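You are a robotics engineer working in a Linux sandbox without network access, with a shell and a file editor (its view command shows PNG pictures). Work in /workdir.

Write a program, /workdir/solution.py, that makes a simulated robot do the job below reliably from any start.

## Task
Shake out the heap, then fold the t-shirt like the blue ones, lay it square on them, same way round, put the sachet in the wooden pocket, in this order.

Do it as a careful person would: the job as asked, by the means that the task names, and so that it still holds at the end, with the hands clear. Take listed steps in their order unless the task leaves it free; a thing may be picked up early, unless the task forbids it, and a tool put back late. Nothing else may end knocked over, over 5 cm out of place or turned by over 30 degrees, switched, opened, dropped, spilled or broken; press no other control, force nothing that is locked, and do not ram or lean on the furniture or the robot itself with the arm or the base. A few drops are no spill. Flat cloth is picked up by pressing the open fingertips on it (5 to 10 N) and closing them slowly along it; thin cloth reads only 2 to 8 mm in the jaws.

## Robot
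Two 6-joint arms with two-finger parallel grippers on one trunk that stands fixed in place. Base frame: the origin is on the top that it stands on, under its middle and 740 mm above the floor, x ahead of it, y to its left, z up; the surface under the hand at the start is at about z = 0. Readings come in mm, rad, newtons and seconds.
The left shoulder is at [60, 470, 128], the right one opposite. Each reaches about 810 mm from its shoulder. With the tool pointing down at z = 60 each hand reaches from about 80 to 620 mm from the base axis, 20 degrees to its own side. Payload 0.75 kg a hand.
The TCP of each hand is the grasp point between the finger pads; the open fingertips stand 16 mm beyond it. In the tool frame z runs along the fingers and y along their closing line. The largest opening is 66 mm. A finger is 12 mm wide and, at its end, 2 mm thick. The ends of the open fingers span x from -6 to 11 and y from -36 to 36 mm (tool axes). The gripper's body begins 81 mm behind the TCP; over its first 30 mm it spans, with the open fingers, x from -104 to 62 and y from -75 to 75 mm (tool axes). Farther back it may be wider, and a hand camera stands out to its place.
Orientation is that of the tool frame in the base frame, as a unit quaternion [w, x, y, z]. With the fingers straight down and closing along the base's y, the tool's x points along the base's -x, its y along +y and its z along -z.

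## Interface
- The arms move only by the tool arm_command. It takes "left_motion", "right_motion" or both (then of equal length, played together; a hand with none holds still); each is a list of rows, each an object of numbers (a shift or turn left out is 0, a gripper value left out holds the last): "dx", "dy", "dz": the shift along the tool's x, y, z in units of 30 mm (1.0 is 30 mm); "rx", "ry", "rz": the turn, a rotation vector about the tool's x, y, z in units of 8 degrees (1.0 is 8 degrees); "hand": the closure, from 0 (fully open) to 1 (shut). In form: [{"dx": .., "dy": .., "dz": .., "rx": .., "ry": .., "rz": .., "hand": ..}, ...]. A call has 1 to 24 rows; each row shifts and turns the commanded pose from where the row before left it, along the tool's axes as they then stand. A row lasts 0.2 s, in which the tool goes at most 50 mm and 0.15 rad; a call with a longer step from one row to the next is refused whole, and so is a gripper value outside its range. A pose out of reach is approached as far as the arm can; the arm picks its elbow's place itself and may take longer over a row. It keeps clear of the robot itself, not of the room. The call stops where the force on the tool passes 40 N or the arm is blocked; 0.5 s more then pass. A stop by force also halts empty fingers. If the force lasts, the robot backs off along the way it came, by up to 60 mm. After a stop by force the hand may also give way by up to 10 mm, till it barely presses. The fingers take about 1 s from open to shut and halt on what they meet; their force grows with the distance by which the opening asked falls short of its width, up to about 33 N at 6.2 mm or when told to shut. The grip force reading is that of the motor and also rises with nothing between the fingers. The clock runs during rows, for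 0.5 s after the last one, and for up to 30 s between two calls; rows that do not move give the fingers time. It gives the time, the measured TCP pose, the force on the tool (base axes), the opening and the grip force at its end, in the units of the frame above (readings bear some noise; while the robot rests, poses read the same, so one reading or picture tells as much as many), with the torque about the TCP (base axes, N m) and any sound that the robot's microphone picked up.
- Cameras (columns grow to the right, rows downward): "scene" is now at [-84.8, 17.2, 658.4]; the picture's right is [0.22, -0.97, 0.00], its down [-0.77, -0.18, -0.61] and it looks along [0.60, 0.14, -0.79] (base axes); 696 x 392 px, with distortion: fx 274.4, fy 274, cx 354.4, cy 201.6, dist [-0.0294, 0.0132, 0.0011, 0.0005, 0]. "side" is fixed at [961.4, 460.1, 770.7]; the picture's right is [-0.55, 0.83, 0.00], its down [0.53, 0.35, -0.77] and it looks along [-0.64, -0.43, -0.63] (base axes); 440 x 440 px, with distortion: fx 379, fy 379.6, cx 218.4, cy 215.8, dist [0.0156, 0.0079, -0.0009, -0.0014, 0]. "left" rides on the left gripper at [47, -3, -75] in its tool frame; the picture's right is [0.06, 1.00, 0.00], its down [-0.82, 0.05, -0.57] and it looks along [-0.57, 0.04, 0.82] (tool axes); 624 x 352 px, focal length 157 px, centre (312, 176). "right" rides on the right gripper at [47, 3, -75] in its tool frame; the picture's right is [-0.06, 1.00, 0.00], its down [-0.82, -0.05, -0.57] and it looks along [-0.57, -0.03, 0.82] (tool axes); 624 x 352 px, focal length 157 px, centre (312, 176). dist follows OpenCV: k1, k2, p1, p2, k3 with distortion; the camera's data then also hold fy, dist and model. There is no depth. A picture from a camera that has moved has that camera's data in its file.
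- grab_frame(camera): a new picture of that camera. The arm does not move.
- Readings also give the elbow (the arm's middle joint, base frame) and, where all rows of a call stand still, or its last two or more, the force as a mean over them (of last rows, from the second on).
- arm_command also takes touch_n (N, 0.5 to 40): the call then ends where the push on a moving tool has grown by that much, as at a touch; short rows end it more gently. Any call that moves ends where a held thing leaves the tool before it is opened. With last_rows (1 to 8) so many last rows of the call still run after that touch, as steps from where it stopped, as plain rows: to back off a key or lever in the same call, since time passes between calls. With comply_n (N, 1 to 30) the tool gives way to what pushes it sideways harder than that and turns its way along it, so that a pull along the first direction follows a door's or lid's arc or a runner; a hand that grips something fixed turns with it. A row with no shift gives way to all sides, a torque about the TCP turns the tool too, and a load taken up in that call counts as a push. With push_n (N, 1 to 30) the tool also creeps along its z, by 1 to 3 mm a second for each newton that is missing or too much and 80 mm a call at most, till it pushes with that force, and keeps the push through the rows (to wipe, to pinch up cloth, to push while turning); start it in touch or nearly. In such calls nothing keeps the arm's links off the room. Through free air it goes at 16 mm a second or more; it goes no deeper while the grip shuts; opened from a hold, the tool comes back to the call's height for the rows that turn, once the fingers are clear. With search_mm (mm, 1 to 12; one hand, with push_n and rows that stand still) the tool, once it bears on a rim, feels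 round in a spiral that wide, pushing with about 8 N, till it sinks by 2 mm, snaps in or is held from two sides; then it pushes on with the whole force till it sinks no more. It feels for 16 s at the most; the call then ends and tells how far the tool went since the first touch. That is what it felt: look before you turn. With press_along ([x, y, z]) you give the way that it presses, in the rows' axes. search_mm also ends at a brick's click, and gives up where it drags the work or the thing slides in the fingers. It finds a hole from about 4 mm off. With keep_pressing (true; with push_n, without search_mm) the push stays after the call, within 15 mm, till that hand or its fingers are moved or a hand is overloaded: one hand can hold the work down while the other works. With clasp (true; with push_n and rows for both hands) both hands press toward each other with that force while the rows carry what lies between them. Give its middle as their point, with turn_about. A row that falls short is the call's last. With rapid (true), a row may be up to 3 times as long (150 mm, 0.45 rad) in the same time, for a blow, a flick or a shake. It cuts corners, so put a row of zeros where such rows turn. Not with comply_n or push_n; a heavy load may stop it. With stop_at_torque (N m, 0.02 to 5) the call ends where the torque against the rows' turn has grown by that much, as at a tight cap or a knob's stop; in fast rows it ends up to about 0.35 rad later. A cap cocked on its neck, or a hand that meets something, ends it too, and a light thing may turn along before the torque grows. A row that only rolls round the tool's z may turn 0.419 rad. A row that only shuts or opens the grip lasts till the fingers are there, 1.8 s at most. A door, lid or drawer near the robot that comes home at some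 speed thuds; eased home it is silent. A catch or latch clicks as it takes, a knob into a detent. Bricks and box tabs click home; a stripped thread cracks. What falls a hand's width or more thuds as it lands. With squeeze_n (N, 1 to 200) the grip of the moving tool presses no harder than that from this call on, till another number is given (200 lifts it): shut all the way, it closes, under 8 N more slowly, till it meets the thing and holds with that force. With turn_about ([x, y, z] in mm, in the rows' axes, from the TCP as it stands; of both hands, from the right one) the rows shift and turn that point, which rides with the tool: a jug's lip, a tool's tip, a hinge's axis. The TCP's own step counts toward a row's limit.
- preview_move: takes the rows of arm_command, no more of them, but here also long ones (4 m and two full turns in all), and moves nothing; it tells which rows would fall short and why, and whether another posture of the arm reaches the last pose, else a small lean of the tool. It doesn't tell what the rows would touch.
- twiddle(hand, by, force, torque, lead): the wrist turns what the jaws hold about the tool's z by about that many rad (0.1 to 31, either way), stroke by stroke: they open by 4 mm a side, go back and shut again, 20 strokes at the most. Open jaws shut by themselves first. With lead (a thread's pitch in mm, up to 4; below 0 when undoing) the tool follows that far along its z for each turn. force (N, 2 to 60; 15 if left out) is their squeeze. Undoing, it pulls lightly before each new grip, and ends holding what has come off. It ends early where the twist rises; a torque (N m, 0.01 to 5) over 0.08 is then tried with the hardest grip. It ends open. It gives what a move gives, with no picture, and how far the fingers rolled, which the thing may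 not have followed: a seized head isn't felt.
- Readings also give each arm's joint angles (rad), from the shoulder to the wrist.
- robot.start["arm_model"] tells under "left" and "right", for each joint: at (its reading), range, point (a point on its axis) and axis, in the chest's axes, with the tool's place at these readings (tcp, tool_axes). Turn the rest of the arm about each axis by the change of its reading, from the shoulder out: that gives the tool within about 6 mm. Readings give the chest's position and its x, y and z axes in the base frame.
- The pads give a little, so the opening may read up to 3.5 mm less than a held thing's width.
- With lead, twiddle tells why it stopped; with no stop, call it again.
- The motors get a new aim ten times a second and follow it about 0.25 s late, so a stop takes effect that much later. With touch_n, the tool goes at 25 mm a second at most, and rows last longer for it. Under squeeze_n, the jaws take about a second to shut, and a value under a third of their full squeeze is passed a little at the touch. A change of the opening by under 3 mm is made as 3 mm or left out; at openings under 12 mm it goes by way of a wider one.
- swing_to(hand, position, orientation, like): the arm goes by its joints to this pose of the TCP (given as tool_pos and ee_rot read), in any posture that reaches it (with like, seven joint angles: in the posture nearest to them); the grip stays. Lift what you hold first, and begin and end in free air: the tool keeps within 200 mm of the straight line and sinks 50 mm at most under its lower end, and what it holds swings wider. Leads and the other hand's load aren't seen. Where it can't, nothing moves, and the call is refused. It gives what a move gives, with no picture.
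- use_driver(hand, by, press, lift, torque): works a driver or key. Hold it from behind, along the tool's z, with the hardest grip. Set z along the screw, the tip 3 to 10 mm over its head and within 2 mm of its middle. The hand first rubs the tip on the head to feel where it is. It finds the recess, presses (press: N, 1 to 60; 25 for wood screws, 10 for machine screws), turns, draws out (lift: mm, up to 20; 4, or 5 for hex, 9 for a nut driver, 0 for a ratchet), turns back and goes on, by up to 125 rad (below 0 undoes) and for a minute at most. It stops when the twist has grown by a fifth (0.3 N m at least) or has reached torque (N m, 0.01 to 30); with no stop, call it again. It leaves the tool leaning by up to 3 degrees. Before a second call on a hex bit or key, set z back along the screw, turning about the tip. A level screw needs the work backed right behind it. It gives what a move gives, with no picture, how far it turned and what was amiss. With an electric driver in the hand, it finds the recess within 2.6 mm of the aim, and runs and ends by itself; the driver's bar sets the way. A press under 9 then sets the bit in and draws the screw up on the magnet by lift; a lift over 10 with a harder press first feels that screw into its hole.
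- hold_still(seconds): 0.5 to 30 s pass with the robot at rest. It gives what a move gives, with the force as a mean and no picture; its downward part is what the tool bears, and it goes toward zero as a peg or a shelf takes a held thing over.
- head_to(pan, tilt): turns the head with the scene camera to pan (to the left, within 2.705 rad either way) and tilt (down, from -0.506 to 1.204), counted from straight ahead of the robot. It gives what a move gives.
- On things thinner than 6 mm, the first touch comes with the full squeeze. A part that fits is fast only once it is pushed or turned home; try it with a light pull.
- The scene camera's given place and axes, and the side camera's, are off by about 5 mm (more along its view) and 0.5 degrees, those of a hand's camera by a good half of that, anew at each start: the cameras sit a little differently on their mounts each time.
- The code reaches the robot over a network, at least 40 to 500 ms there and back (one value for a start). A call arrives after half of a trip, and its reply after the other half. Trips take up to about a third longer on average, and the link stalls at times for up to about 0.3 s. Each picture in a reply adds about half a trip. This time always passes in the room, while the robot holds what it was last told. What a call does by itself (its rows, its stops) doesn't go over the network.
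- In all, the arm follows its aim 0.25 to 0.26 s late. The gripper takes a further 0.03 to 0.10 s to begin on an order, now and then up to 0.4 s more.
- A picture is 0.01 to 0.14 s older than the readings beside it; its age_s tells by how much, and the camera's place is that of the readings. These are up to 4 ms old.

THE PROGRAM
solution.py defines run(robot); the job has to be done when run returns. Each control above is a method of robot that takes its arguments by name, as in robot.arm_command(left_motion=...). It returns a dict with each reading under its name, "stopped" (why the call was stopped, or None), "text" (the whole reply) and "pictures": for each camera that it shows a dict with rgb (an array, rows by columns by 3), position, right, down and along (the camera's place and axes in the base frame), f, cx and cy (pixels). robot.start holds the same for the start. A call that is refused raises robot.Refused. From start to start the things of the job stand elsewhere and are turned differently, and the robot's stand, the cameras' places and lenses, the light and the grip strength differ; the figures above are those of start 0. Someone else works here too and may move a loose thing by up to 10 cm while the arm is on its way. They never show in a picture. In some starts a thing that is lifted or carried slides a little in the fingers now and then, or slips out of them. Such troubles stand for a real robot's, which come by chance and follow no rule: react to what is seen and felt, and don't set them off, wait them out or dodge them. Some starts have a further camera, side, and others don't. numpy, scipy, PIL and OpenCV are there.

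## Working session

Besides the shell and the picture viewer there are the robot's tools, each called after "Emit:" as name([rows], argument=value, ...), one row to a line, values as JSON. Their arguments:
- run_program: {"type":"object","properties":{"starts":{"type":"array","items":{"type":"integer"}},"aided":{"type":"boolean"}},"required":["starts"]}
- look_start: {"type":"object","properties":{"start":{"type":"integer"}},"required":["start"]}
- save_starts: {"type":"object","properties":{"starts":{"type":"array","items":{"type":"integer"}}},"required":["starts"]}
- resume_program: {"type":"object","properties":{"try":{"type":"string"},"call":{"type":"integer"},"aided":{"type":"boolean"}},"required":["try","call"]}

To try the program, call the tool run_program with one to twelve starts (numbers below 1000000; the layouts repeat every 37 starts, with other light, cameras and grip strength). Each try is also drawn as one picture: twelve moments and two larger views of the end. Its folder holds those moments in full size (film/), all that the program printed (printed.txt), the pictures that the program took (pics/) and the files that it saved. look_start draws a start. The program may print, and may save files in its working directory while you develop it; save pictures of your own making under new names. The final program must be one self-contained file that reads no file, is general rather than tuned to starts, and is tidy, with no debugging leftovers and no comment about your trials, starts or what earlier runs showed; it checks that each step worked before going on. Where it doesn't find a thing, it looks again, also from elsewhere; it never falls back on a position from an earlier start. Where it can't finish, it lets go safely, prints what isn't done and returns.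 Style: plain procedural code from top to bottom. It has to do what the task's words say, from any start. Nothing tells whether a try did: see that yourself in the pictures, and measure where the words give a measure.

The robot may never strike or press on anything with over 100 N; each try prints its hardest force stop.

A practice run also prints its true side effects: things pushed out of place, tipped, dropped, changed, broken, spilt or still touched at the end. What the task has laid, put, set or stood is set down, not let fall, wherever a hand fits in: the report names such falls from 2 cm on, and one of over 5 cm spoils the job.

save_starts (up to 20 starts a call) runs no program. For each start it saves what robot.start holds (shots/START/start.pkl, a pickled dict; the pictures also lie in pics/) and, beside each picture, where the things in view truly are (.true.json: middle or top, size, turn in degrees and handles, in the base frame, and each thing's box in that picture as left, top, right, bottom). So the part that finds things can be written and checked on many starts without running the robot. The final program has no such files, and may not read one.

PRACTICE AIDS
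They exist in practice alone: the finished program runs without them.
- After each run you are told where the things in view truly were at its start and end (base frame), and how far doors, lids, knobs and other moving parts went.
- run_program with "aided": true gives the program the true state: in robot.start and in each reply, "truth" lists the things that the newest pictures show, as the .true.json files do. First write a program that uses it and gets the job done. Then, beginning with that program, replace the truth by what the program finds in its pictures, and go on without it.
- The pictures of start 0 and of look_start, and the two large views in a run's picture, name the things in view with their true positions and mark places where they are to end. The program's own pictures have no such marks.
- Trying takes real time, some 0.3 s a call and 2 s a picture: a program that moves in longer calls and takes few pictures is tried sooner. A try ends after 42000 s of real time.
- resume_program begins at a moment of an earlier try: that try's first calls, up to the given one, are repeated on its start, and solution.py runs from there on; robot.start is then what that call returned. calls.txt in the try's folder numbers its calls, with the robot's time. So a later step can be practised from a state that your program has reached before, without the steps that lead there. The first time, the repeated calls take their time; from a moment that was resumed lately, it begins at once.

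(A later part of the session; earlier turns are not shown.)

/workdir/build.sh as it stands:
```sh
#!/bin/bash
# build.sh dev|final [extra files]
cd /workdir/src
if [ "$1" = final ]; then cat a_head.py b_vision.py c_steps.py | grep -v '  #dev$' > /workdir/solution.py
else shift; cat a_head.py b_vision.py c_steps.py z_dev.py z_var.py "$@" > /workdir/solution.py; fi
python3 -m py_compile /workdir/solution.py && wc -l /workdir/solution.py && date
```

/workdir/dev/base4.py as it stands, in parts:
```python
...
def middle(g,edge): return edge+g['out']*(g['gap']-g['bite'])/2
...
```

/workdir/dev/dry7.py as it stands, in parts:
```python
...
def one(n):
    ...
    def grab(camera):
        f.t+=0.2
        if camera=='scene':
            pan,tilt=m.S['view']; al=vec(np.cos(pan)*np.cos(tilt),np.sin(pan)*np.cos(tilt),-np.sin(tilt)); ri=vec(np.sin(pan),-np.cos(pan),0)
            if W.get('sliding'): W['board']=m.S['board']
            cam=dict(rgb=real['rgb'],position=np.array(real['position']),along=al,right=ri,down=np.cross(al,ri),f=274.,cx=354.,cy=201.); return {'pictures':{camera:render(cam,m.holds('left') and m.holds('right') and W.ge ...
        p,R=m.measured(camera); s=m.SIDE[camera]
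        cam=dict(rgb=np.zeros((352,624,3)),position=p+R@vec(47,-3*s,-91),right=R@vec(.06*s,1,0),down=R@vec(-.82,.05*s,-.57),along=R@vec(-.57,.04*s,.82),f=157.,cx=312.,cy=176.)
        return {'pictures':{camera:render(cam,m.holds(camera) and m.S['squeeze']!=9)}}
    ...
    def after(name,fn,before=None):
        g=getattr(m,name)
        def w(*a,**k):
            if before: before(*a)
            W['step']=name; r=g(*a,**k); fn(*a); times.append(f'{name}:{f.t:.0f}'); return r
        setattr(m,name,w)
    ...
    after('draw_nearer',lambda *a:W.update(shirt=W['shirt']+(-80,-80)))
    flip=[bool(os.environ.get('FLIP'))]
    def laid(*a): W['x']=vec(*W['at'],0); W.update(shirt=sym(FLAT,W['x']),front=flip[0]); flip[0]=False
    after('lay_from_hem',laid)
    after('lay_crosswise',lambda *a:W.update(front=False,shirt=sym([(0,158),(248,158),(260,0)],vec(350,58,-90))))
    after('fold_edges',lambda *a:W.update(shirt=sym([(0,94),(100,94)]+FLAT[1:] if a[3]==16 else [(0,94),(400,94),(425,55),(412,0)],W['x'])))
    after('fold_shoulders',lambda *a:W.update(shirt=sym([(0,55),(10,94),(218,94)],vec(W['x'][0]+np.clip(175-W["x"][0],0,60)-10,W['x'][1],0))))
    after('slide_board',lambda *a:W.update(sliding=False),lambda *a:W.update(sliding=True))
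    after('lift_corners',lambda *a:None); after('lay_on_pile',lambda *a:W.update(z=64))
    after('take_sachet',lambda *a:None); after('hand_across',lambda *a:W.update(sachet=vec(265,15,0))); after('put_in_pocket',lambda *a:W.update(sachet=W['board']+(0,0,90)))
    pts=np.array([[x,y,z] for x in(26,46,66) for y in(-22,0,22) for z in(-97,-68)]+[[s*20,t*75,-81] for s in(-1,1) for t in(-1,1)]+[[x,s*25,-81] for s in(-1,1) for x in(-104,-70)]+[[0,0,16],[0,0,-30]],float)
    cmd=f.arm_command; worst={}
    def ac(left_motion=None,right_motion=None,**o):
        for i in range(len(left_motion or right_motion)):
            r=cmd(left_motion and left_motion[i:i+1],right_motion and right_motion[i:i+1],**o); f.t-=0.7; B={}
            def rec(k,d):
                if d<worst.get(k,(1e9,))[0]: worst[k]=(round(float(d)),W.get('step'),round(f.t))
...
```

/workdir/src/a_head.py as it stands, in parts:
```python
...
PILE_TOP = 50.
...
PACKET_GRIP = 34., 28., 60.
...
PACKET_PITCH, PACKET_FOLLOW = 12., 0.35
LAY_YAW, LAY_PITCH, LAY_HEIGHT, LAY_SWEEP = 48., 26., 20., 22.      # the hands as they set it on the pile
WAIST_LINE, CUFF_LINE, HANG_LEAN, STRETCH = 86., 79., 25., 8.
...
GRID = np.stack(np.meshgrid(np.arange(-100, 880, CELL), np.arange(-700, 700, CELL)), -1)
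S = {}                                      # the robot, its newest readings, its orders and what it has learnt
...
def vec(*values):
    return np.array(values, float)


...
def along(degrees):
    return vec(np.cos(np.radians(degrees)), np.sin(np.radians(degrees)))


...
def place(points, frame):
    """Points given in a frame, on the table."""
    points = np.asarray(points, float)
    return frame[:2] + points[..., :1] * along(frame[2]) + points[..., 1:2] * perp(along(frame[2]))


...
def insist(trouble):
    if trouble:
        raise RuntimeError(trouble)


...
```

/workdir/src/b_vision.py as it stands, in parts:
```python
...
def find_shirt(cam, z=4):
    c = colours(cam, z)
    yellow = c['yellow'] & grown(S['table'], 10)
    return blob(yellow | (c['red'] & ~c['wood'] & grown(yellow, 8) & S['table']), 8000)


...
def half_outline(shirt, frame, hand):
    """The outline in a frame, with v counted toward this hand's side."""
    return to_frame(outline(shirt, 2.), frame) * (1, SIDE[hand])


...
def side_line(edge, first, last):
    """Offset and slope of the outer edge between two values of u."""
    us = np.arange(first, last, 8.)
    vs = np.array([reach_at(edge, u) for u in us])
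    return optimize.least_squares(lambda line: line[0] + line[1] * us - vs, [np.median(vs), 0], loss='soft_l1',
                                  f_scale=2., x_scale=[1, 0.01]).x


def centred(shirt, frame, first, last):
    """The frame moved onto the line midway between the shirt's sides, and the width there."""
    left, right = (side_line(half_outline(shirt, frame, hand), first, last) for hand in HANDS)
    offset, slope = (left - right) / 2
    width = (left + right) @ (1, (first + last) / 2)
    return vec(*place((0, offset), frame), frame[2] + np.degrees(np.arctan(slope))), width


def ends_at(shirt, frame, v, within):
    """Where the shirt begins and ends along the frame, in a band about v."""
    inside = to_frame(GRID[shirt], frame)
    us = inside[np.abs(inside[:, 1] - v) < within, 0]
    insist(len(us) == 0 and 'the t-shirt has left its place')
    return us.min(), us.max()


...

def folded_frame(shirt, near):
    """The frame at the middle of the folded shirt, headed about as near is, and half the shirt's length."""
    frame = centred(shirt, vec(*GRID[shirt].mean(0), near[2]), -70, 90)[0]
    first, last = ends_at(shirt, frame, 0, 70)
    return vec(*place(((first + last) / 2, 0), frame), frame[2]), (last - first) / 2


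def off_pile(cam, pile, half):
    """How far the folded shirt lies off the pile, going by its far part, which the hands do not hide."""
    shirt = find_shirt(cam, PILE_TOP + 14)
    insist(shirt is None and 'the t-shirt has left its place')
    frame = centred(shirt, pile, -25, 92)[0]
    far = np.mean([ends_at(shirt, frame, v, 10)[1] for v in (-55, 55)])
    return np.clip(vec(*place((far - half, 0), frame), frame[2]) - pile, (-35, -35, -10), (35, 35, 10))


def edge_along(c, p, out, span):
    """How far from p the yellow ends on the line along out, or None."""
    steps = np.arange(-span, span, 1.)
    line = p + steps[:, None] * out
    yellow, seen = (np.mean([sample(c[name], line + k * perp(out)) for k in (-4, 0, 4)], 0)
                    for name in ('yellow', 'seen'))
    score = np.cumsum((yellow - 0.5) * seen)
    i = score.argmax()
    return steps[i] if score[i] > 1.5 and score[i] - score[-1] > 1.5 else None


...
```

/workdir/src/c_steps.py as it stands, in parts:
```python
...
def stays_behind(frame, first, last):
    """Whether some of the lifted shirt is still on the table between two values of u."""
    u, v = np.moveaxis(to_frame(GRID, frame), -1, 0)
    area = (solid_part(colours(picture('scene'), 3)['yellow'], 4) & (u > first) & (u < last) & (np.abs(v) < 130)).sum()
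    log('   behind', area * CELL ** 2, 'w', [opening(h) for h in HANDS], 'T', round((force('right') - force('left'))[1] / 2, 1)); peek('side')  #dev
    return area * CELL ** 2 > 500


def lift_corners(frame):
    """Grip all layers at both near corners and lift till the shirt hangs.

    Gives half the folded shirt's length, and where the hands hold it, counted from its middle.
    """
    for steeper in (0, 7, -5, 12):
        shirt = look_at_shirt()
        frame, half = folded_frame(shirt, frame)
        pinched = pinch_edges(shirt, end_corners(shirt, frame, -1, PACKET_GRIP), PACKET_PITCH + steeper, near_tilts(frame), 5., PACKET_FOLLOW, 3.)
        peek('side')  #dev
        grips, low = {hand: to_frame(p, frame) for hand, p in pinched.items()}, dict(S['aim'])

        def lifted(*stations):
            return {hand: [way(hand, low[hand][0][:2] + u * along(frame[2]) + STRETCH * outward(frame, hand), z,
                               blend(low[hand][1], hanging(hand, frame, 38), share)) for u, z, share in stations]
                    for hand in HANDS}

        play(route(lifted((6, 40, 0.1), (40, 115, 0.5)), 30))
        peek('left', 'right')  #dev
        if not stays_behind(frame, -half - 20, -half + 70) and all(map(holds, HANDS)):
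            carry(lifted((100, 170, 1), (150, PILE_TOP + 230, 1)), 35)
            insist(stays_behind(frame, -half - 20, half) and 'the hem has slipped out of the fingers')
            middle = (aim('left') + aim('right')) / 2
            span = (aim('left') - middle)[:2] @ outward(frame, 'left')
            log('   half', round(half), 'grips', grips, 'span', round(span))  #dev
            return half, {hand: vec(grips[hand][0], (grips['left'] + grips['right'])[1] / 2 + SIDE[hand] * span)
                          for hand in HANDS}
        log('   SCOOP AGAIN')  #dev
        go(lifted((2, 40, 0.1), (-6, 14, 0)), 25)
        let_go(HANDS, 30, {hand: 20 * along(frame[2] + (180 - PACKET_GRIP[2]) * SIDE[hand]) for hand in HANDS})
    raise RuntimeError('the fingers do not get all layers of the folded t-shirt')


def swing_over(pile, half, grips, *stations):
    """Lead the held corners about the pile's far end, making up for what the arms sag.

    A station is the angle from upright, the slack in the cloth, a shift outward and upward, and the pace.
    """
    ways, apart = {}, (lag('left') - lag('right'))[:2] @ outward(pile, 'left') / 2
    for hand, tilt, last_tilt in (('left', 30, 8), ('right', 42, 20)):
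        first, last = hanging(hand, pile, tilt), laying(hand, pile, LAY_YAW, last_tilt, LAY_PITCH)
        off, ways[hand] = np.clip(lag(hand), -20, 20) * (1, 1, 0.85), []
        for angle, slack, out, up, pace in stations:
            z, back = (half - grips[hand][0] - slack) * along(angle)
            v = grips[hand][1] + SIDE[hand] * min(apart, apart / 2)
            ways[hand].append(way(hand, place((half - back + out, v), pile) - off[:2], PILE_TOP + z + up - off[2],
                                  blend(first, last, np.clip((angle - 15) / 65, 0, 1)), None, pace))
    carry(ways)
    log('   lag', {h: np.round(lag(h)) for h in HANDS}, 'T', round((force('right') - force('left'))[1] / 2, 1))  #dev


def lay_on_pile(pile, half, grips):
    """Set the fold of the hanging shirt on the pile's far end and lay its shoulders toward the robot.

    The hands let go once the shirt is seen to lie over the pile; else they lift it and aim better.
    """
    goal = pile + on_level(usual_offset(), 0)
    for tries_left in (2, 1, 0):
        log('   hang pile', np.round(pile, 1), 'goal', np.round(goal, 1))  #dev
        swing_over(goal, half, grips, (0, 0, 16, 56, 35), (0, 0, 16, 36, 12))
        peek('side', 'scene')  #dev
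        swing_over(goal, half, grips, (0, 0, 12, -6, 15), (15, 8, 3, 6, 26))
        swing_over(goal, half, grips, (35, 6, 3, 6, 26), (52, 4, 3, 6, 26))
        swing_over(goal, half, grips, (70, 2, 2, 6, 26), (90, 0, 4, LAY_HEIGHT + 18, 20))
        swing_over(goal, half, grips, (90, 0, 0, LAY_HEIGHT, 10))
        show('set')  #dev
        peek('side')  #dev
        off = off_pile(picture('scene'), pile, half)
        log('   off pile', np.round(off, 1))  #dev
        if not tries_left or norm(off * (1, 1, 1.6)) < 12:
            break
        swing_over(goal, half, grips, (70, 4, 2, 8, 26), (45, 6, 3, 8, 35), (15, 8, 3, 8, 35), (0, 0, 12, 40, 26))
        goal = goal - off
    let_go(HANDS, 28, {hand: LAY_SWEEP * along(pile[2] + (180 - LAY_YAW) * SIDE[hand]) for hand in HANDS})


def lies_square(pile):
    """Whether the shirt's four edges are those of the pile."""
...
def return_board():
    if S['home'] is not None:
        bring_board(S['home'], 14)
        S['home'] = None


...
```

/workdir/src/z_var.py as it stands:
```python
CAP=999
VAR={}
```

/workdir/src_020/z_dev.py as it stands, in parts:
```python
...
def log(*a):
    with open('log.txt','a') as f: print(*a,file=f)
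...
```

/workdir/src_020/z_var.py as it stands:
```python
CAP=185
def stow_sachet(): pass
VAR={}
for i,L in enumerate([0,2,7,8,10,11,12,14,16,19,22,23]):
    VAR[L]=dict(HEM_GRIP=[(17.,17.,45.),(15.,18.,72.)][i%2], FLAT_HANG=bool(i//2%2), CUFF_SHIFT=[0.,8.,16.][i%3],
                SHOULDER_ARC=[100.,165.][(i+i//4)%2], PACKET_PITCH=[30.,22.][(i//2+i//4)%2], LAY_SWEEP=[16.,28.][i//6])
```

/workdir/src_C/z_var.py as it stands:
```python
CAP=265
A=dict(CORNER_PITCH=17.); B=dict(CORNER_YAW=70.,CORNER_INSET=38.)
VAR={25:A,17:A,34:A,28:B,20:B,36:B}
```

```bash
cd /workdir && python3 - <<'E'
import re
p='src/b_vision.py'; s=open(p).read()
a=s.index('def folded_frame'); b=s.index('def edge_along')
s=s[:a]+'''def folded_frame(shirt, near):
    """The frame at the middle of the folded shirt, headed about as near is, and half the shirt's length and width."""
    frame, width = centred(shirt, vec(*GRID[shirt].mean(0), near[2]), -70, 90)
    first, last = ends_at(shirt, frame, 0, 70)
    return vec(*place(((first + last) / 2, 0), frame), frame[2]), vec(last - first, width) / 2


def off_pile(cam, pile, half):
    """How far the folded shirt lies off the pile, going by its far left corner, which the hands do not hide."""
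    shirt = find_shirt(cam, PILE_TOP + 14)
    insist(shirt is None and 'the t-shirt has left its place')
    corner = ends_at(shirt, pile, 50, 20)[1], side_line(half_outline(shirt, pile, 'left'), -25, 92) @ (1, 20)
    return np.clip(corner - half, -35, 35)


'''+s[b:]
open(p,'w').write(s)
p='src/c_steps.py'; s=open(p).read()
s=s.replace("Gives half the folded shirt's length, and where the hands hold it, counted from its middle.","Gives half the folded shirt's length and width, and where the hands hold it, counted from its middle.")
s=s.replace("stays_behind(frame, -half - 20, -half + 70)","stays_behind(frame, -half[0] - 20, -half[0] + 70)")
s=s.replace("stays_behind(frame, -half - 20, half)","stays_behind(frame, -half[0] - 20, half[0])")
s=s.replace("log('   half', round(half),","log('   half', np.round(half),")
s=s.replace("z, back = (half - grips[hand][0] - slack) * along(angle)","z, back = (half[0] - grips[hand][0] - slack) * along(angle)")
s=s.replace("place((half - back + out, v), pile)","place((half[0] - back + out, v), pile)")
s=s.replace("if not tries_left or norm(off * (1, 1, 1.6)) < 12:","if not tries_left or np.abs(off).max() < 15:")
s=s.replace("        goal = goal - off\n","        goal = vec(*place(-off, goal), goal[2])\n")
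open(p,'w').write(s)
p='dev/dry7.py'; s=open(p).read()
s=s.replace("W.get('step')!='fold_shoulders')","W.get('step') not in('fold_shoulders','lay_on_pile'))")
s=s.replace("after('lay_on_pile',lambda *a:W.update(z=64))","after('lay_on_pile',lambda *a:None,lambda *a:W.update(z=64))")
open(p,'w').write(s)
E
./build.sh dev && time python3 dev/dry7.py 1 3 4 5 6 9 13 15 17 18 20 21 26 35; for s in $(seq 0 36); do ls shots/$s/pics 2>/dev/null | grep -q side && echo -n "$s "; done
```

```text
1523 /workdir/solution.py
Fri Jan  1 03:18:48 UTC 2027
== 1 t=194 ['put_in_pocket:193'] {'pile': (16, 'lift_corners', 126), 'table': (51, 'fold_shoulders', 98), 'pole': (52, 'fold_shoulders', 107), 'hands': (31, 'fold_shoulders', 98)}
== 3 t=191 ['put_in_pocket:191'] {'pile': (15, 'lift_corners', 125), 'table': (48, 'fold_shoulders', 99), 'pole': (51, 'fold_shoulders', 107), 'hands': (36, 'fold_shoulders', 98)}
== 4 t=192 ['put_in_pocket:191'] {'pile': (16, 'lift_corners', 125), 'table': (51, 'fold_shoulders', 98), 'pole': (52, 'fold_shoulders', 106), 'hands': (33, 'fold_shoulders', 98)}
== 5 t=194 ['put_in_pocket:193'] {'pile': (14, 'lift_corners', 128), 'table': (44, 'spread_heap', 10), 'pole': (51, 'fold_shoulders', 107), 'hands': (37, 'fold_shoulders', 98)}
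== 6 t=191 ['put_in_pocket:191'] {'pile': (22, 'lift_corners', 125), 'table': (52, 'spread_heap', 8), 'pole': (39, 'fold_shoulders', 107), 'hands': (25, 'fold_shoulders', 98)}
== 9 t=194 ['put_in_pocket:194'] {'pile': (23, 'lift_corners', 127), 'table': (16, 'spread_heap', 9), 'pole': (61, 'fold_shoulders', 107), 'hands': (25, 'fold_shoulders', 99)}
== 13 t=195 ['put_in_pocket:195'] {'pile': (16, 'lift_corners', 129), 'table': (30, 'spread_heap', 9), 'pole': (53, 'fold_shoulders', 107), 'hands': (36, 'fold_shoulders', 99)}
== 15 t=192 ['put_in_pocket:191'] {'pile': (16, 'lift_corners', 125), 'table': (51, 'fold_shoulders', 98), 'pole': (53, 'fold_shoulders', 106), 'hands': (32, 'fold_shoulders', 98)}
== 17 t=191 ['put_in_pocket:191'] {'pile': (16, 'lift_corners', 126), 'table': (51, 'fold_shoulders', 98), 'pole': (52, 'fold_shoulders', 106), 'hands': (32, 'fold_shoulders', 98)}
== 18 t=195 ['put_in_pocket:195'] {'pile': (16, 'lift_corners', 128), 'table': (20, 'spread_heap', 11), 'pole': (52, 'fold_shoulders', 107), 'hands': (33, 'fold_shoulders', 99)}
== 20 t=194 ['put_in_pocket:194'] {'pile': (16, 'lift_corners', 127), 'table': (16, 'spread_heap', 8), 'pole': (52, 'fold_shoulders', 107), 'hands': (38, 'fold_shoulders', 99)}
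== 21 t=193 ['put_in_pocket:193'] {'pile': (23, 'spread_heap', 9), 'table': (40, 'fold_edges', 82), 'pole': (48, 'fold_shoulders', 107), 'hands': (46, 'fold_shoulders', 98)}
== 26 t=194 ['put_in_pocket:194'] {'pile': (23, 'lift_corners', 126), 'table': (31, 'fold_edges', 81), 'pole': (47, 'fold_shoulders', 107), 'hands': (45, 'fold_shoulders', 98)}
== 35 t=192 ['put_in_pocket:192'] {'pile': (28, 'lift_corners', 127), 'table': (52, 'spread_heap', 10), 'pole': (62, 'fold_shoulders', 107), 'hands': (24, 'fold_shoulders', 98)}
0 1 2 3 4 5 6 7 8 9 10 11 12 13 14 15 16 17 18 19 20 21 22 23 24 25 26 27 28 29 30 31 32 33 34 35 36 
real	1m36.415s
user	2m50.402s
sys	0m19.328s
```

```bash
cd /workdir && python3 - <<'E'
row=[1,1,0,1,1,1,0,0,0,1,0]; D=[row[i:]+row[:i] for i in range(11)]+[[0]*11]
L=[1,3,4,5,6,9,13,15,17,24,29,31]
V={}
for l,d in zip(L,D):
    V[l]=dict(PACKET_PITCH=(10.,15.)[d[0]],PACKET_GRIP=(34.,28.,(55.,66.)[d[1]]),LAY_PITCH=(20.,33.)[d[2]],LAY_HEIGHT=(16.,23.)[d[3]],STRETCH=(7.,13.)[d[4]],HANG_LEAN=(5.,28.)[d[5]])
open('src/z_var.py','w').write('CAP=270\nVAR='+repr(V)+'\ndef stow_sachet(): pass\ndef return_board():\n    if S.get("laid"): raise TimeUp\n    _rb()\n'.replace('def stow','_rb=return_board\n_ls=lies_square\ndef lies_square(p):\n    r=_ls(p); S["laid"]=1; return r\ndef stow'))
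E
cat src/z_var.py; ./build.sh dev && python3 dev/dry7.py 1 3 4 5 6 9 13 15 17 24 29 31 | cut -c1-260 | grep -v '^  File\|^    [a-z_]' | head -70
```

```text
CAP=270
VAR={1: {'PACKET_PITCH': 15.0, 'PACKET_GRIP': (34.0, 28.0, 66.0), 'LAY_PITCH': 20.0, 'LAY_HEIGHT': 23.0, 'STRETCH': 13.0, 'HANG_LEAN': 28.0}, 3: {'PACKET_PITCH': 15.0, 'PACKET_GRIP': (34.0, 28.0, 55.0), 'LAY_PITCH': 33.0, 'LAY_HEIGHT': 23.0, 'STRETCH': 13.0, 'HANG_LEAN': 5.0}, 4: {'PACKET_PITCH': 10.0, 'PACKET_GRIP': (34.0, 28.0, 66.0), 'LAY_PITCH': 33.0, 'LAY_HEIGHT': 23.0, 'STRETCH': 7.0, 'HANG_LEAN': 5.0}, 5: {'PACKET_PITCH': 15.0, 'PACKET_GRIP': (34.0, 28.0, 66.0), 'LAY_PITCH': 33.0, 'LAY_HEIGHT': 16.0, 'STRETCH': 7.0, 'HANG_LEAN': 5.0}, 6: {'PACKET_PITCH': 15.0, 'PACKET_GRIP': (34.0, 28.0, 66.0), 'LAY_PITCH': 20.0, 'LAY_HEIGHT': 16.0, 'STRETCH': 7.0, 'HANG_LEAN': 28.0}, 9: {'PACKET_PITCH': 15.0, 'PACKET_GRIP': (34.0, 28.0, 55.0), 'LAY_PITCH': 20.0, 'LAY_HEIGHT': 16.0, 'STRETCH': 13.0, 'HANG_LEAN': 5.0}, 13: {'PACKET_PITCH': 10.0, 'PACKET_GRIP': (34.0, 28.0, 55.0), 'LAY_PITCH': 20.0, 'LAY_HEIGHT': 23.0, 'STRETCH': 7.0, 'HANG_LEAN': 28.0}, 15: {'PACKET_PITCH': 10.0, 'PACKET_GRIP': (34.0, 28.0, 55.0), 'LAY_PITCH': 33.0, 'LAY_HEIGHT': 16.0, 'STRETCH': 13.0, 'HANG_LEAN': 28.0}, 17: {'PACKET_PITCH': 10.0, 'PACKET_GRIP': (34.0, 28.0, 66.0), 'LAY_PITCH': 20.0, 'LAY_HEIGHT': 23.0, 'STRETCH': 13.0, 'HANG_LEAN': 5.0}, 24: {'PACKET_PITCH': 15.0, 'PACKET_GRIP': (34.0, 28.0, 55.0), 'LAY_PITCH': 33.0, 'LAY_HEIGHT': 23.0, 'STRETCH': 7.0, 'HANG_LEAN': 28.0}, 29: {'PACKET_PITCH': 10.0, 'PACKET_GRIP': (34.0, 28.0, 66.0), 'LAY_PITCH': 33.0, 'LAY_HEIGHT': 16.0, 'STRETCH': 13.0, 'HANG_LEAN': 28.0}, 31: {'PACKET_PITCH': 10.0, 'PACKET_GRIP': (34.0, 28.0, 55.0), 'LAY_PITCH': 20.0, 'LAY_HEIGHT': 16.0, 'STRETCH': 7.0, 'HANG_LEAN':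 5.0}}
_rb=return_board
_ls=lies_square
def lies_square(p):
    r=_ls(p); S["laid"]=1; return r
def stow_sachet(): pass
def return_board():
    if S.get("laid"): raise TimeUp
    _rb()
1531 /workdir/solution.py
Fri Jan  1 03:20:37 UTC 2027
== 1 t=147 ['lay_on_pile:146'] {'pile': (16, 'lift_corners', 127), 'table': (51, 'fold_shoulders', 98), 'pole': (52, 'fold_shoulders', 107), 'hands': (31, 'fold_shoulders', 98)}
    Traceback (most recent call last):
    ~~~~~~~~~~~~^^
                      ^^^^^^^^^^^^
sol.TimeUp

== 3 t=146 ['lay_on_pile:145'] {'pile': (13, 'lift_corners', 126), 'table': (48, 'fold_shoulders', 99), 'pole': (51, 'fold_shoulders', 107), 'hands': (36, 'fold_shoulders', 98)}
    Traceback (most recent call last):
    ~~~~~~~~~~~~^^
                      ^^^^^^^^^^^^
sol.TimeUp

== 4 t=146 ['lay_on_pile:146'] {'pile': (20, 'lift_corners', 125), 'table': (51, 'fold_shoulders', 98), 'pole': (52, 'fold_shoulders', 106), 'hands': (33, 'fold_shoulders', 98)}
    Traceback (most recent call last):
    ~~~~~~~~~~~~^^
                      ^^^^^^^^^^^^
sol.TimeUp

== 5 t=148 ['lay_on_pile:147'] {'pile': (14, 'lift_corners', 127), 'table': (44, 'spread_heap', 10), 'pole': (51, 'fold_shoulders', 107), 'hands': (37, 'fold_shoulders', 98)}
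    Traceback (most recent call last):
    ~~~~~~~~~~~~^^
                      ^^^^^^^^^^^^
sol.TimeUp

== 6 t=146 ['lay_on_pile:146'] {'pile': (23, 'lift_corners', 126), 'table': (52, 'spread_heap', 8), 'pole': (39, 'fold_shoulders', 107), 'hands': (25, 'fold_shoulders', 98)}
    Traceback (most recent call last):
    ~~~~~~~~~~~~^^
                      ^^^^^^^^^^^^
sol.TimeUp

== 9 t=148 ['lay_on_pile:147'] {'pile': (21, 'lift_corners', 128), 'table': (16, 'spread_heap', 9), 'pole': (61, 'fold_shoulders', 107), 'hands': (25, 'fold_shoulders', 99)}
    Traceback (most recent call last):
    ~~~~~~~~~~~~^^
                      ^^^^^^^^^^^^
sol.TimeUp

== 13 t=148 ['lay_on_pile:148'] {'pile': (16, 'lift_corners', 128), 'table': (30, 'spread_heap', 9), 'pole': (53, 'fold_shoulders', 107), 'hands': (36, 'fold_shoulders', 99)}
    Traceback (most recent call last):
    ~~~~~~~~~~~~^^
                      ^^^^^^^^^^^^
sol.TimeUp

== 15 t=145 ['lay_on_pile:145'] {'pile': (17, 'lift_corners', 126), 'table': (51, 'fold_shoulders', 98), 'pole': (53, 'fold_shoulders', 106), 'hands': (32, 'fold_shoulders', 98)}
    Traceback (most recent call last):
    ~~~~~~~~~~~~^^
                      ^^^^^^^^^^^^
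sol.TimeUp

== 17 t=146 ['lay_on_pile:146'] {'pile': (20, 'lift_corners', 126), 'table': (51, 'fold_shoulders', 98), 'pole': (52, 'fold_shoulders', 106), 'hands': (32, 'fold_shoulders', 98)}
    Traceback (most recent call last):
    ~~~~~~~~~~~~^^
                      ^^^^^^^^^^^^
sol.TimeUp

== 24 t=145 ['lay_on_pile:145'] {'pile': (25, 'lift_corners', 125), 'table': (44, 'fold_edges', 81), 'pole': (50, 'fold_shoulders', 106), 'hands': (41, 'fold_shoulders', 98)}
    Traceback (most recent call last):
    ~~~~~~~~~~~~^^
                      ^^^^^^^^^^^^
sol.TimeUp
```

```bash
cd /workdir && rm -rf src_021 && cp -r src src_021
```

```text
(no output)
```

Emit:
run_program(starts=[1,3,4,5,6,9,13,15,17,24,29,31], aided=true)

```text
start 1: the program ran to its end; ended at 276 s after 143 calls; force stops 0; side effects: linen board was pushed out of place; picture: runs/021_start1/film.png
truly, at the start (base frame, mm): yellow t-shirt middle [370.0, 87.0, 32.0], its own corners (two of the hem, then the upper outer ends) [[449.0, 83.0, 1.0], [376.0, 83.0, 1.0], [332.0, 191.0, 1.0], [416.0, 5.0, 1.0]], the middle of its top edge [289.0, 119.0, 5.0], 21% lying open; sachet middle [429.0, -423.0, 11.0], turned 106.0 degrees; wooden pocket top [261.0, 388.0, 8.0], turned 86.0 degrees; folded blue t-shirt middle [438.0, 372.0, 39.0], turned 86.0 degrees; linen board middle [390.0, 378.0, 13.0], turned 86.0 degrees; folded blue t-shirt middle [437.0, 380.0, 18.0], turned 85.0 degrees
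truly, at the end (base frame, mm): yellow t-shirt middle [229.0, -113.0, 15.0], its own corners (two of the hem, then the upper outer ends) [[154.0, -145.0, 18.0], [134.0, -187.0, 7.0], [299.0, 55.0, 10.0], [254.0, -182.0, 10.0]], the middle of its top edge [146.0, -79.0, 2.0], 32% lying open; sachet middle [429.0, -423.0, 11.0], turned 106.0 degrees; wooden pocket top [247.0, 218.0, 8.0], turned 77.0 degrees; linen board middle [372.0, 189.0, 13.0], turned 77.0 degrees; folded blue t-shirt middle [407.0, 177.0, 39.0], turned 83.0 degrees; folded blue t-shirt middle [418.0, 184.0, 18.0], turned 74.0 degrees

start 3: the program ran to its end; ended at 183 s after 125 calls; force stops 0; side effects: linen board was pushed out of place; picture: runs/021_start3/film.png
truly, at the start (base frame, mm): yellow t-shirt middle [445.0, -11.0, 32.0], its own corners (two of the hem, then the upper outer ends) [[524.0, -4.0, 1.0], [452.0, -15.0, 1.0], [393.0, 86.0, 1.0], [503.0, -86.0, 1.0]], the middle of its top edge [361.0, 9.0, 5.0], 20% lying open; sachet middle [458.0, -435.0, 11.0], turned 1.0 degrees; wooden pocket top [272.0, 281.0, 8.0], turned 101.0 degrees; folded blue t-shirt middle [446.0, 313.0, 39.0], turned 102.0 degrees; linen board middle [398.0, 306.0, 13.0], turned 101.0 degrees; folded blue t-shirt middle [442.0, 312.0, 18.0], turned 101.0 degrees
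truly, at the end (base frame, mm): yellow t-shirt middle [371.0, 173.0, 64.0], its own corners (two of the hem, then the upper outer ends) [[322.0, 158.0, 51.0], [296.0, 210.0, 68.0], [366.0, 171.0, 83.0], [405.0, 76.0, 16.0]], the middle of its top edge [259.0, 168.0, 51.0], 28% lying open; sachet middle [458.0, -435.0, 11.0], turned 1.0 degrees; wooden pocket top [193.0, 220.0, 8.0], turned 81.0 degrees; linen board middle [320.0, 200.0, 13.0], turned 81.0 degrees; folded blue t-shirt middle [368.0, 190.0, 39.0], turned 82.0 degrees; folded blue t-shirt middle [367.0, 202.0, 18.0], turned 81.0 degrees
Not done: the t-shirt is on the pile, but its edges are not square with it.

start 4: the program ran to its end; ended at 272 s after 173 calls; force stops 0; side effects: none; picture: runs/021_start4/film.png
truly, at the start (base frame, mm): yellow t-shirt middle [271.0, 15.0, 32.0], its own corners (two of the hem, then the upper outer ends) [[341.0, 52.0, 1.0], [279.0, 15.0, 1.0], [185.0, 84.0, 1.0], [353.0, -32.0, 1.0]], the middle of its top edge [185.0, 1.0, 5.0], 20% lying open; sachet middle [401.0, -437.0, 11.0], turned -6.0 degrees; wooden pocket top [261.0, 345.0, 8.0], turned 86.0 degrees; folded blue t-shirt middle [438.0, 328.0, 39.0], turned 86.0 degrees; linen board middle [390.0, 335.0, 13.0], turned 86.0 degrees; folded blue t-shirt middle [437.0, 337.0, 18.0], turned 85.0 degrees
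truly, at the end (base frame, mm): yellow t-shirt middle [339.0, -53.0, 8.0], its own corners (two of the hem, then the upper outer ends) [[175.0, -195.0, 25.0], [308.0, -226.0, 7.0], [590.0, -61.0, 6.0], [152.0, 67.0, 7.0]], the middle of its top edge [403.0, 117.0, 6.0], 70% lying open; sachet middle [401.0, -437.0, 11.0], turned -6.0 degrees; wooden pocket top [262.0, 346.0, 8.0], turned 82.0 degrees; folded blue t-shirt middle [438.0, 320.0, 39.0], turned 83.0 degrees; folded blue t-shirt middle [437.0, 331.0, 18.0], turned 82.0 degrees

start 5: the program ran to its end; ended at 188 s after 122 calls; force stops 0; side effects: linen board was pushed out of place; picture: runs/021_start5/film.png
truly, at the start (base frame, mm): yellow t-shirt middle [465.0, 34.0, 32.0], its own corners (two of the hem, then the upper outer ends) [[540.0, 60.0, 1.0], [472.0, 33.0, 1.0], [390.0, 116.0, 1.0], [538.0, -25.0, 1.0]], the middle of its top edge [378.0, 33.0, 5.0], 20% lying open; sachet middle [524.0, -381.0, 11.0], turned -3.0 degrees; wooden pocket top [395.0, 301.0, 8.0], turned 102.0 degrees; linen board middle [521.0, 327.0, 13.0], turned 102.0 degrees; folded blue t-shirt middle [569.0, 334.0, 39.0], turned 102.0 degrees; folded blue t-shirt middle [565.0, 333.0, 18.0], turned 101.0 degrees
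truly, at the end (base frame, mm): yellow t-shirt middle [394.0, 176.0, 66.0], its own corners (two of the hem, then the upper outer ends) [[313.0, 150.0, 55.0], [322.0, 198.0, 58.0], [405.0, 209.0, 61.0], [416.0, 102.0, 62.0]], the middle of its top edge [292.0, 181.0, 52.0], 25% lying open; sachet middle [524.0, -381.0, 11.0], turned -3.0 degrees; wooden pocket top [194.0, 213.0, 8.0], turned 82.0 degrees; linen board middle [322.0, 194.0, 13.0], turned 82.0 degrees; folded blue t-shirt middle [369.0, 185.0, 39.0], turned 82.0 degrees; folded blue t-shirt middle [369.0, 196.0, 18.0], turned 81.0 degrees
Not done: the t-shirt is on the pile, but its edges are not square with it.

start 6: the program ran to its end; ended at 200 s after 122 calls; force stops 0; side effects: linen board was pushed out of place; picture: runs/021_start6/film.png
truly, at the start (base frame, mm): yellow t-shirt middle [288.0, 29.0, 32.0], its own corners (two of the hem, then the upper outer ends) [[363.0, 55.0, 1.0], [295.0, 28.0, 1.0], [213.0, 111.0, 1.0], [361.0, -30.0, 1.0]], the middle of its top edge [201.0, 28.0, 5.0], 20% lying open; sachet middle [334.0, -414.0, 11.0], turned -19.0 degrees; wooden pocket top [212.0, 323.0, 8.0], turned 94.0 degrees; folded blue t-shirt middle [389.0, 333.0, 39.0], turned 95.0 degrees; linen board middle [340.0, 332.0, 13.0], turned 94.0 degrees; folded blue t-shirt middle [384.0, 334.0, 18.0], turned 93.0 degrees
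truly, at the end (base frame, mm): yellow t-shirt middle [348.0, 187.0, 66.0], its own corners (two of the hem, then the upper outer ends) [[267.0, 152.0, 54.0], [302.0, 233.0, 70.0], [362.0, 191.0, 62.0], [357.0, 127.0, 68.0]], the middle of its top edge [256.0, 214.0, 51.0], 26% lying open; sachet middle [334.0, -414.0, 11.0], turned -19.0 degrees; wooden pocket top [162.0, 226.0, 8.0], turned 82.0 degrees; folded blue t-shirt middle [338.0, 199.0, 39.0], turned 83.0 degrees; linen board middle [290.0, 208.0, 13.0], turned 82.0 degrees; folded blue t-shirt middle [337.0, 210.0, 18.0], turned 82.0 degrees
Not done: the t-shirt is on the pile, but its edges are not square with it.

start 9: the program ran to its end; ended at 224 s after 123 calls; force stops 0; side effects: linen board was pushed out of place; picture: runs/021_start9/film.png
truly, at the start (base frame, mm): yellow t-shirt middle [424.0, 155.0, 32.0], its own corners (two of the hem, then the upper outer ends) [[500.0, 178.0, 1.0], [432.0, 153.0, 1.0], [353.0, 240.0, 1.0], [495.0, 93.0, 1.0]], the middle of its top edge [337.0, 158.0, 5.0], 21% lying open; sachet middle [429.0, -315.0, 11.0], turned 131.0 degrees; wooden pocket top [252.0, 461.0, 8.0], turned 90.0 degrees; folded blue t-shirt middle [430.0, 458.0, 39.0], turned 91.0 degrees; linen board middle [381.0, 461.0, 13.0], turned 90.0 degrees; folded blue t-shirt middle [428.0, 463.0, 18.0], turned 89.0 degrees
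truly, at the end (base frame, mm): yellow t-shirt middle [381.0, 175.0, 63.0], its own corners (two of the hem, then the upper outer ends) [[284.0, 176.0, 63.0], [336.0, 208.0, 58.0], [410.0, 174.0, 62.0], [386.0, 76.0, 30.0]], the middle of its top edge [297.0, 209.0, 60.0], 27% lying open; sachet middle [429.0, -315.0, 11.0], turned 131.0 degrees; wooden pocket top [213.0, 250.0, 8.0], turned 74.0 degrees; linen board middle [336.0, 213.0, 13.0], turned 74.0 degrees; folded blue t-shirt middle [382.0, 197.0, 39.0], turned 74.0 degrees; folded blue t-shirt middle [383.0, 204.0, 18.0], turned 73.0 degrees
Not done: the t-shirt is on the pile, but its edges are not square with it.

start 13: the program ran to its end; ended at 273 s after 167 calls; force stops 0; side effects: none; picture: runs/021_start13/film.png
truly, at the start (base frame, mm): yellow t-shirt middle [457.0, 139.0, 32.0], its own corners (two of the hem, then the upper outer ends) [[536.0, 140.0, 1.0], [463.0, 135.0, 1.0], [412.0, 240.0, 1.0], [508.0, 60.0, 1.0]], the middle of its top edge [374.0, 165.0, 5.0], 21% lying open; sachet middle [540.0, -302.0, 11.0], turned 8.0 degrees; wooden pocket top [350.0, 432.0, 8.0], turned 92.0 degrees; linen board middle [479.0, 438.0, 13.0], turned 92.0 degrees; folded blue t-shirt middle [527.0, 437.0, 39.0], turned 93.0 degrees; folded blue t-shirt middle [523.0, 440.0, 18.0], turned 92.0 degrees
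truly, at the end (base frame, mm): yellow t-shirt middle [265.0, -71.0, 16.0], its own corners (two of the hem, then the upper outer ends) [[161.0, -99.0, 13.0], [206.0, -90.0, 5.0], [272.0, -70.0, 15.0], [289.0, -114.0, 9.0]], the middle of its top edge [167.0, -41.0, 10.0], 27% lying open; sachet middle [540.0, -302.0, 11.0], turned 8.0 degrees; wooden pocket top [348.0, 430.0, 8.0], turned 93.0 degrees; linen board middle [477.0, 436.0, 13.0], turned 93.0 degrees; folded blue t-shirt middle [525.0, 435.0, 39.0], turned 93.0 degrees

start 15: the program ran to its end; ended at 272 s after 165 calls; force stops 0; side effects: none; picture: runs/021_start15/film.png
truly, at the start (base frame, mm): yellow t-shirt middle [313.0, 21.0, 32.0], its own corners (two of the hem, then the upper outer ends) [[392.0, 12.0, 1.0], [320.0, 17.0, 1.0], [282.0, 127.0, 1.0], [355.0, -64.0, 1.0]], the middle of its top edge [235.0, 58.0, 5.0], 21% lying open; sachet middle [446.0, -422.0, 11.0], turned 89.0 degrees; wooden pocket top [269.0, 350.0, 8.0], turned 84.0 degrees; folded blue t-shirt middle [446.0, 329.0, 39.0], turned 85.0 degrees; linen board middle [398.0, 337.0, 13.0], turned 84.0 degrees; folded blue t-shirt middle [444.0, 339.0, 18.0], turned 84.0 degrees
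truly, at the end (base frame, mm): yellow t-shirt middle [270.0, -67.0, 9.0], its own corners (two of the hem, then the upper outer ends) [[371.0, -124.0, 6.0], [197.0, -258.0, 20.0], [453.0, -174.0, 8.0], [177.0, 168.0, 17.0]], the middle of its top edge [360.0, 72.0, 2.0], 57% lying open; sachet middle [446.0, -422.0, 11.0], turned 89.0 degrees; wooden pocket top [267.0, 348.0, 8.0], turned 82.0 degrees; linen board middle [394.0, 330.0, 13.0], turned 82.0 degrees; folded blue t-shirt middle [442.0, 321.0, 39.0], turned 82.0 degrees; folded blue t-shirt middle [441.0, 332.0, 18.0], turned 81.0 degrees

start 17: the program ran to its end; ended at 239 s after 135 calls; force stops 0; side effects: linen board was pushed out of place; picture: runs/021_start17/film.png
truly, at the start (base frame, mm): yellow t-shirt middle [327.0, 45.0, 32.0], its own corners (two of the hem, then the upper outer ends) [[402.0, 19.0, 1.0], [332.0, 39.0, 1.0], [318.0, 155.0, 1.0], [348.0, -47.0, 1.0]], the middle of its top edge [258.0, 97.0, 5.0], 21% lying open; sachet middle [435.0, -394.0, 11.0], turned 35.0 degrees; wooden pocket top [259.0, 370.0, 8.0], turned 80.0 degrees; folded blue t-shirt middle [433.0, 337.0, 39.0], turned 81.0 degrees; linen board middle [386.0, 348.0, 13.0], turned 80.0 degrees; folded blue t-shirt middle [433.0, 348.0, 18.0], turned 79.0 degrees
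truly, at the end (base frame, mm): yellow t-shirt middle [372.0, 187.0, 65.0], its own corners (two of the hem, then the upper outer ends) [[272.0, 131.0, 53.0], [306.0, 225.0, 74.0], [376.0, 186.0, 62.0], [403.0, 114.0, 60.0]], the middle of its top edge [272.0, 183.0, 55.0], 27% lying open; sachet middle [435.0, -394.0, 11.0], turned 35.0 degrees; wooden pocket top [175.0, 219.0, 8.0], turned 82.0 degrees; linen board middle [303.0, 201.0, 13.0], turned 82.0 degrees; folded blue t-shirt middle [350.0, 191.0, 39.0], turned 82.0 degrees; folded blue t-shirt middle [350.0, 202.0, 18.0], turned 81.0 degrees
Not done: the t-shirt is on the pile, but its edges are not square with it.

start 24: the program ran to its end; ended at 186 s after 130 calls; force stops 0; side effects: linen board was pushed out of place; picture: runs/021_start24/film.png
truly, at the start (base frame, mm): yellow t-shirt middle [260.0, 7.0, 32.0], its own corners (two of the hem, then the upper outer ends) [[339.0, 0.0, 1.0], [266.0, 3.0, 1.0], [225.0, 112.0, 1.0], [303.0, -77.0, 1.0]], the middle of its top edge [180.0, 42.0, 5.0], 21% lying open; sachet middle [381.0, -456.0, 11.0], turned 12.0 degrees; wooden pocket top [213.0, 359.0, 8.0], turned 77.0 degrees; folded blue t-shirt middle [385.0, 318.0, 39.0], turned 78.0 degrees; folded blue t-shirt middle [386.0, 327.0, 18.0], turned 77.0 degrees; linen board middle [339.0, 331.0, 13.0], turned 77.0 degrees
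truly, at the end (base frame, mm): yellow t-shirt middle [387.0, 166.0, 64.0], its own corners (two of the hem, then the upper outer ends) [[296.0, 152.0, 63.0], [312.0, 205.0, 57.0], [423.0, 147.0, 62.0], [380.0, 92.0, 58.0]], the middle of its top edge [274.0, 179.0, 51.0], 29% lying open; sachet middle [381.0, -456.0, 11.0], turned 12.0 degrees; wooden pocket top [192.0, 207.0, 8.0], turned 80.0 degrees; linen board middle [319.0, 185.0, 13.0], turned 80.0 degrees; folded blue t-shirt middle [366.0, 174.0, 39.0], turned 81.0 degrees; folded blue t-shirt middle [366.0, 186.0, 18.0], turned 79.0 degrees

start 29: the program ran to its end; ended at 273 s after 164 calls; force stops 0; side effects: none; picture: runs/021_start29/film.png
truly, at the start (base frame, mm): yellow t-shirt middle [393.0, 113.0, 32.0], its own corners (two of the hem, then the upper outer ends) [[467.0, 86.0, 1.0], [397.0, 107.0, 1.0], [386.0, 223.0, 1.0], [413.0, 20.0, 1.0]], the middle of its top edge [325.0, 167.0, 5.0], 21% lying open; sachet middle [474.0, -340.0, 11.0], turned 41.0 degrees; wooden pocket top [316.0, 431.0, 8.0], turned 88.0 degrees; linen board middle [444.0, 427.0, 13.0], turned 88.0 degrees; folded blue t-shirt middle [493.0, 423.0, 39.0], turned 89.0 degrees; folded blue t-shirt middle [491.0, 429.0, 18.0], turned 88.0 degrees
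truly, at the end (base frame, mm): yellow t-shirt middle [240.0, -94.0, 14.0], its own corners (two of the hem, then the upper outer ends) [[177.0, -122.0, 10.0], [170.0, -103.0, 13.0], [241.0, -5.0, 1.0], [211.0, -215.0, 5.0]], the middle of its top edge [129.0, -57.0, 2.0], 34% lying open; sachet middle [474.0, -340.0, 11.0], turned 41.0 degrees; wooden pocket top [313.0, 425.0, 8.0], turned 86.0 degrees; linen board middle [442.0, 416.0, 13.0], turned 86.0 degrees; folded blue t-shirt middle [490.0, 410.0, 39.0], turned 86.0 degrees; folded blue t-shirt middle [489.0, 418.0, 18.0], turned 85.0 degrees

start 31: the program ran to its end; ended at 195 s after 142 calls; force stops 0; side effects: linen board was pushed out of place; picture: runs/021_start31/film.png
truly, at the start (base frame, mm): yellow t-shirt middle [377.0, 86.0, 32.0], its own corners (two of the hem, then the upper outer ends) [[455.0, 71.0, 1.0], [383.0, 81.0, 1.0], [352.0, 193.0, 1.0], [412.0, -2.0, 1.0]], the middle of its top edge [301.0, 128.0, 5.0], 20% lying open; sachet middle [420.0, -411.0, 11.0], turned -29.0 degrees; wooden pocket top [271.0, 379.0, 8.0], turned 87.0 degrees; folded blue t-shirt middle [448.0, 367.0, 39.0], turned 88.0 degrees; linen board middle [400.0, 372.0, 13.0], turned 87.0 degrees; folded blue t-shirt middle [446.0, 374.0, 18.0], turned 86.0 degrees
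truly, at the end (base frame, mm): yellow t-shirt middle [348.0, 187.0, 65.0], its own corners (two of the hem, then the upper outer ends) [[259.0, 174.0, 55.0], [293.0, 242.0, 73.0], [358.0, 270.0, 66.0], [357.0, 152.0, 61.0]], the middle of its top edge [250.0, 206.0, 52.0], 29% lying open; sachet middle [420.0, -411.0, 11.0], turned -29.0 degrees; wooden pocket top [163.0, 231.0, 8.0], turned 81.0 degrees; linen board middle [291.0, 211.0, 13.0], turned 81.0 degrees; folded blue t-shirt middle [331.0, 193.0, 39.0], turned 81.0 degrees; folded blue t-shirt middle [330.0, 204.0, 18.0], turned 80.0 degrees
Not done: the t-shirt is on the pile, but its edges are not square with it.
```

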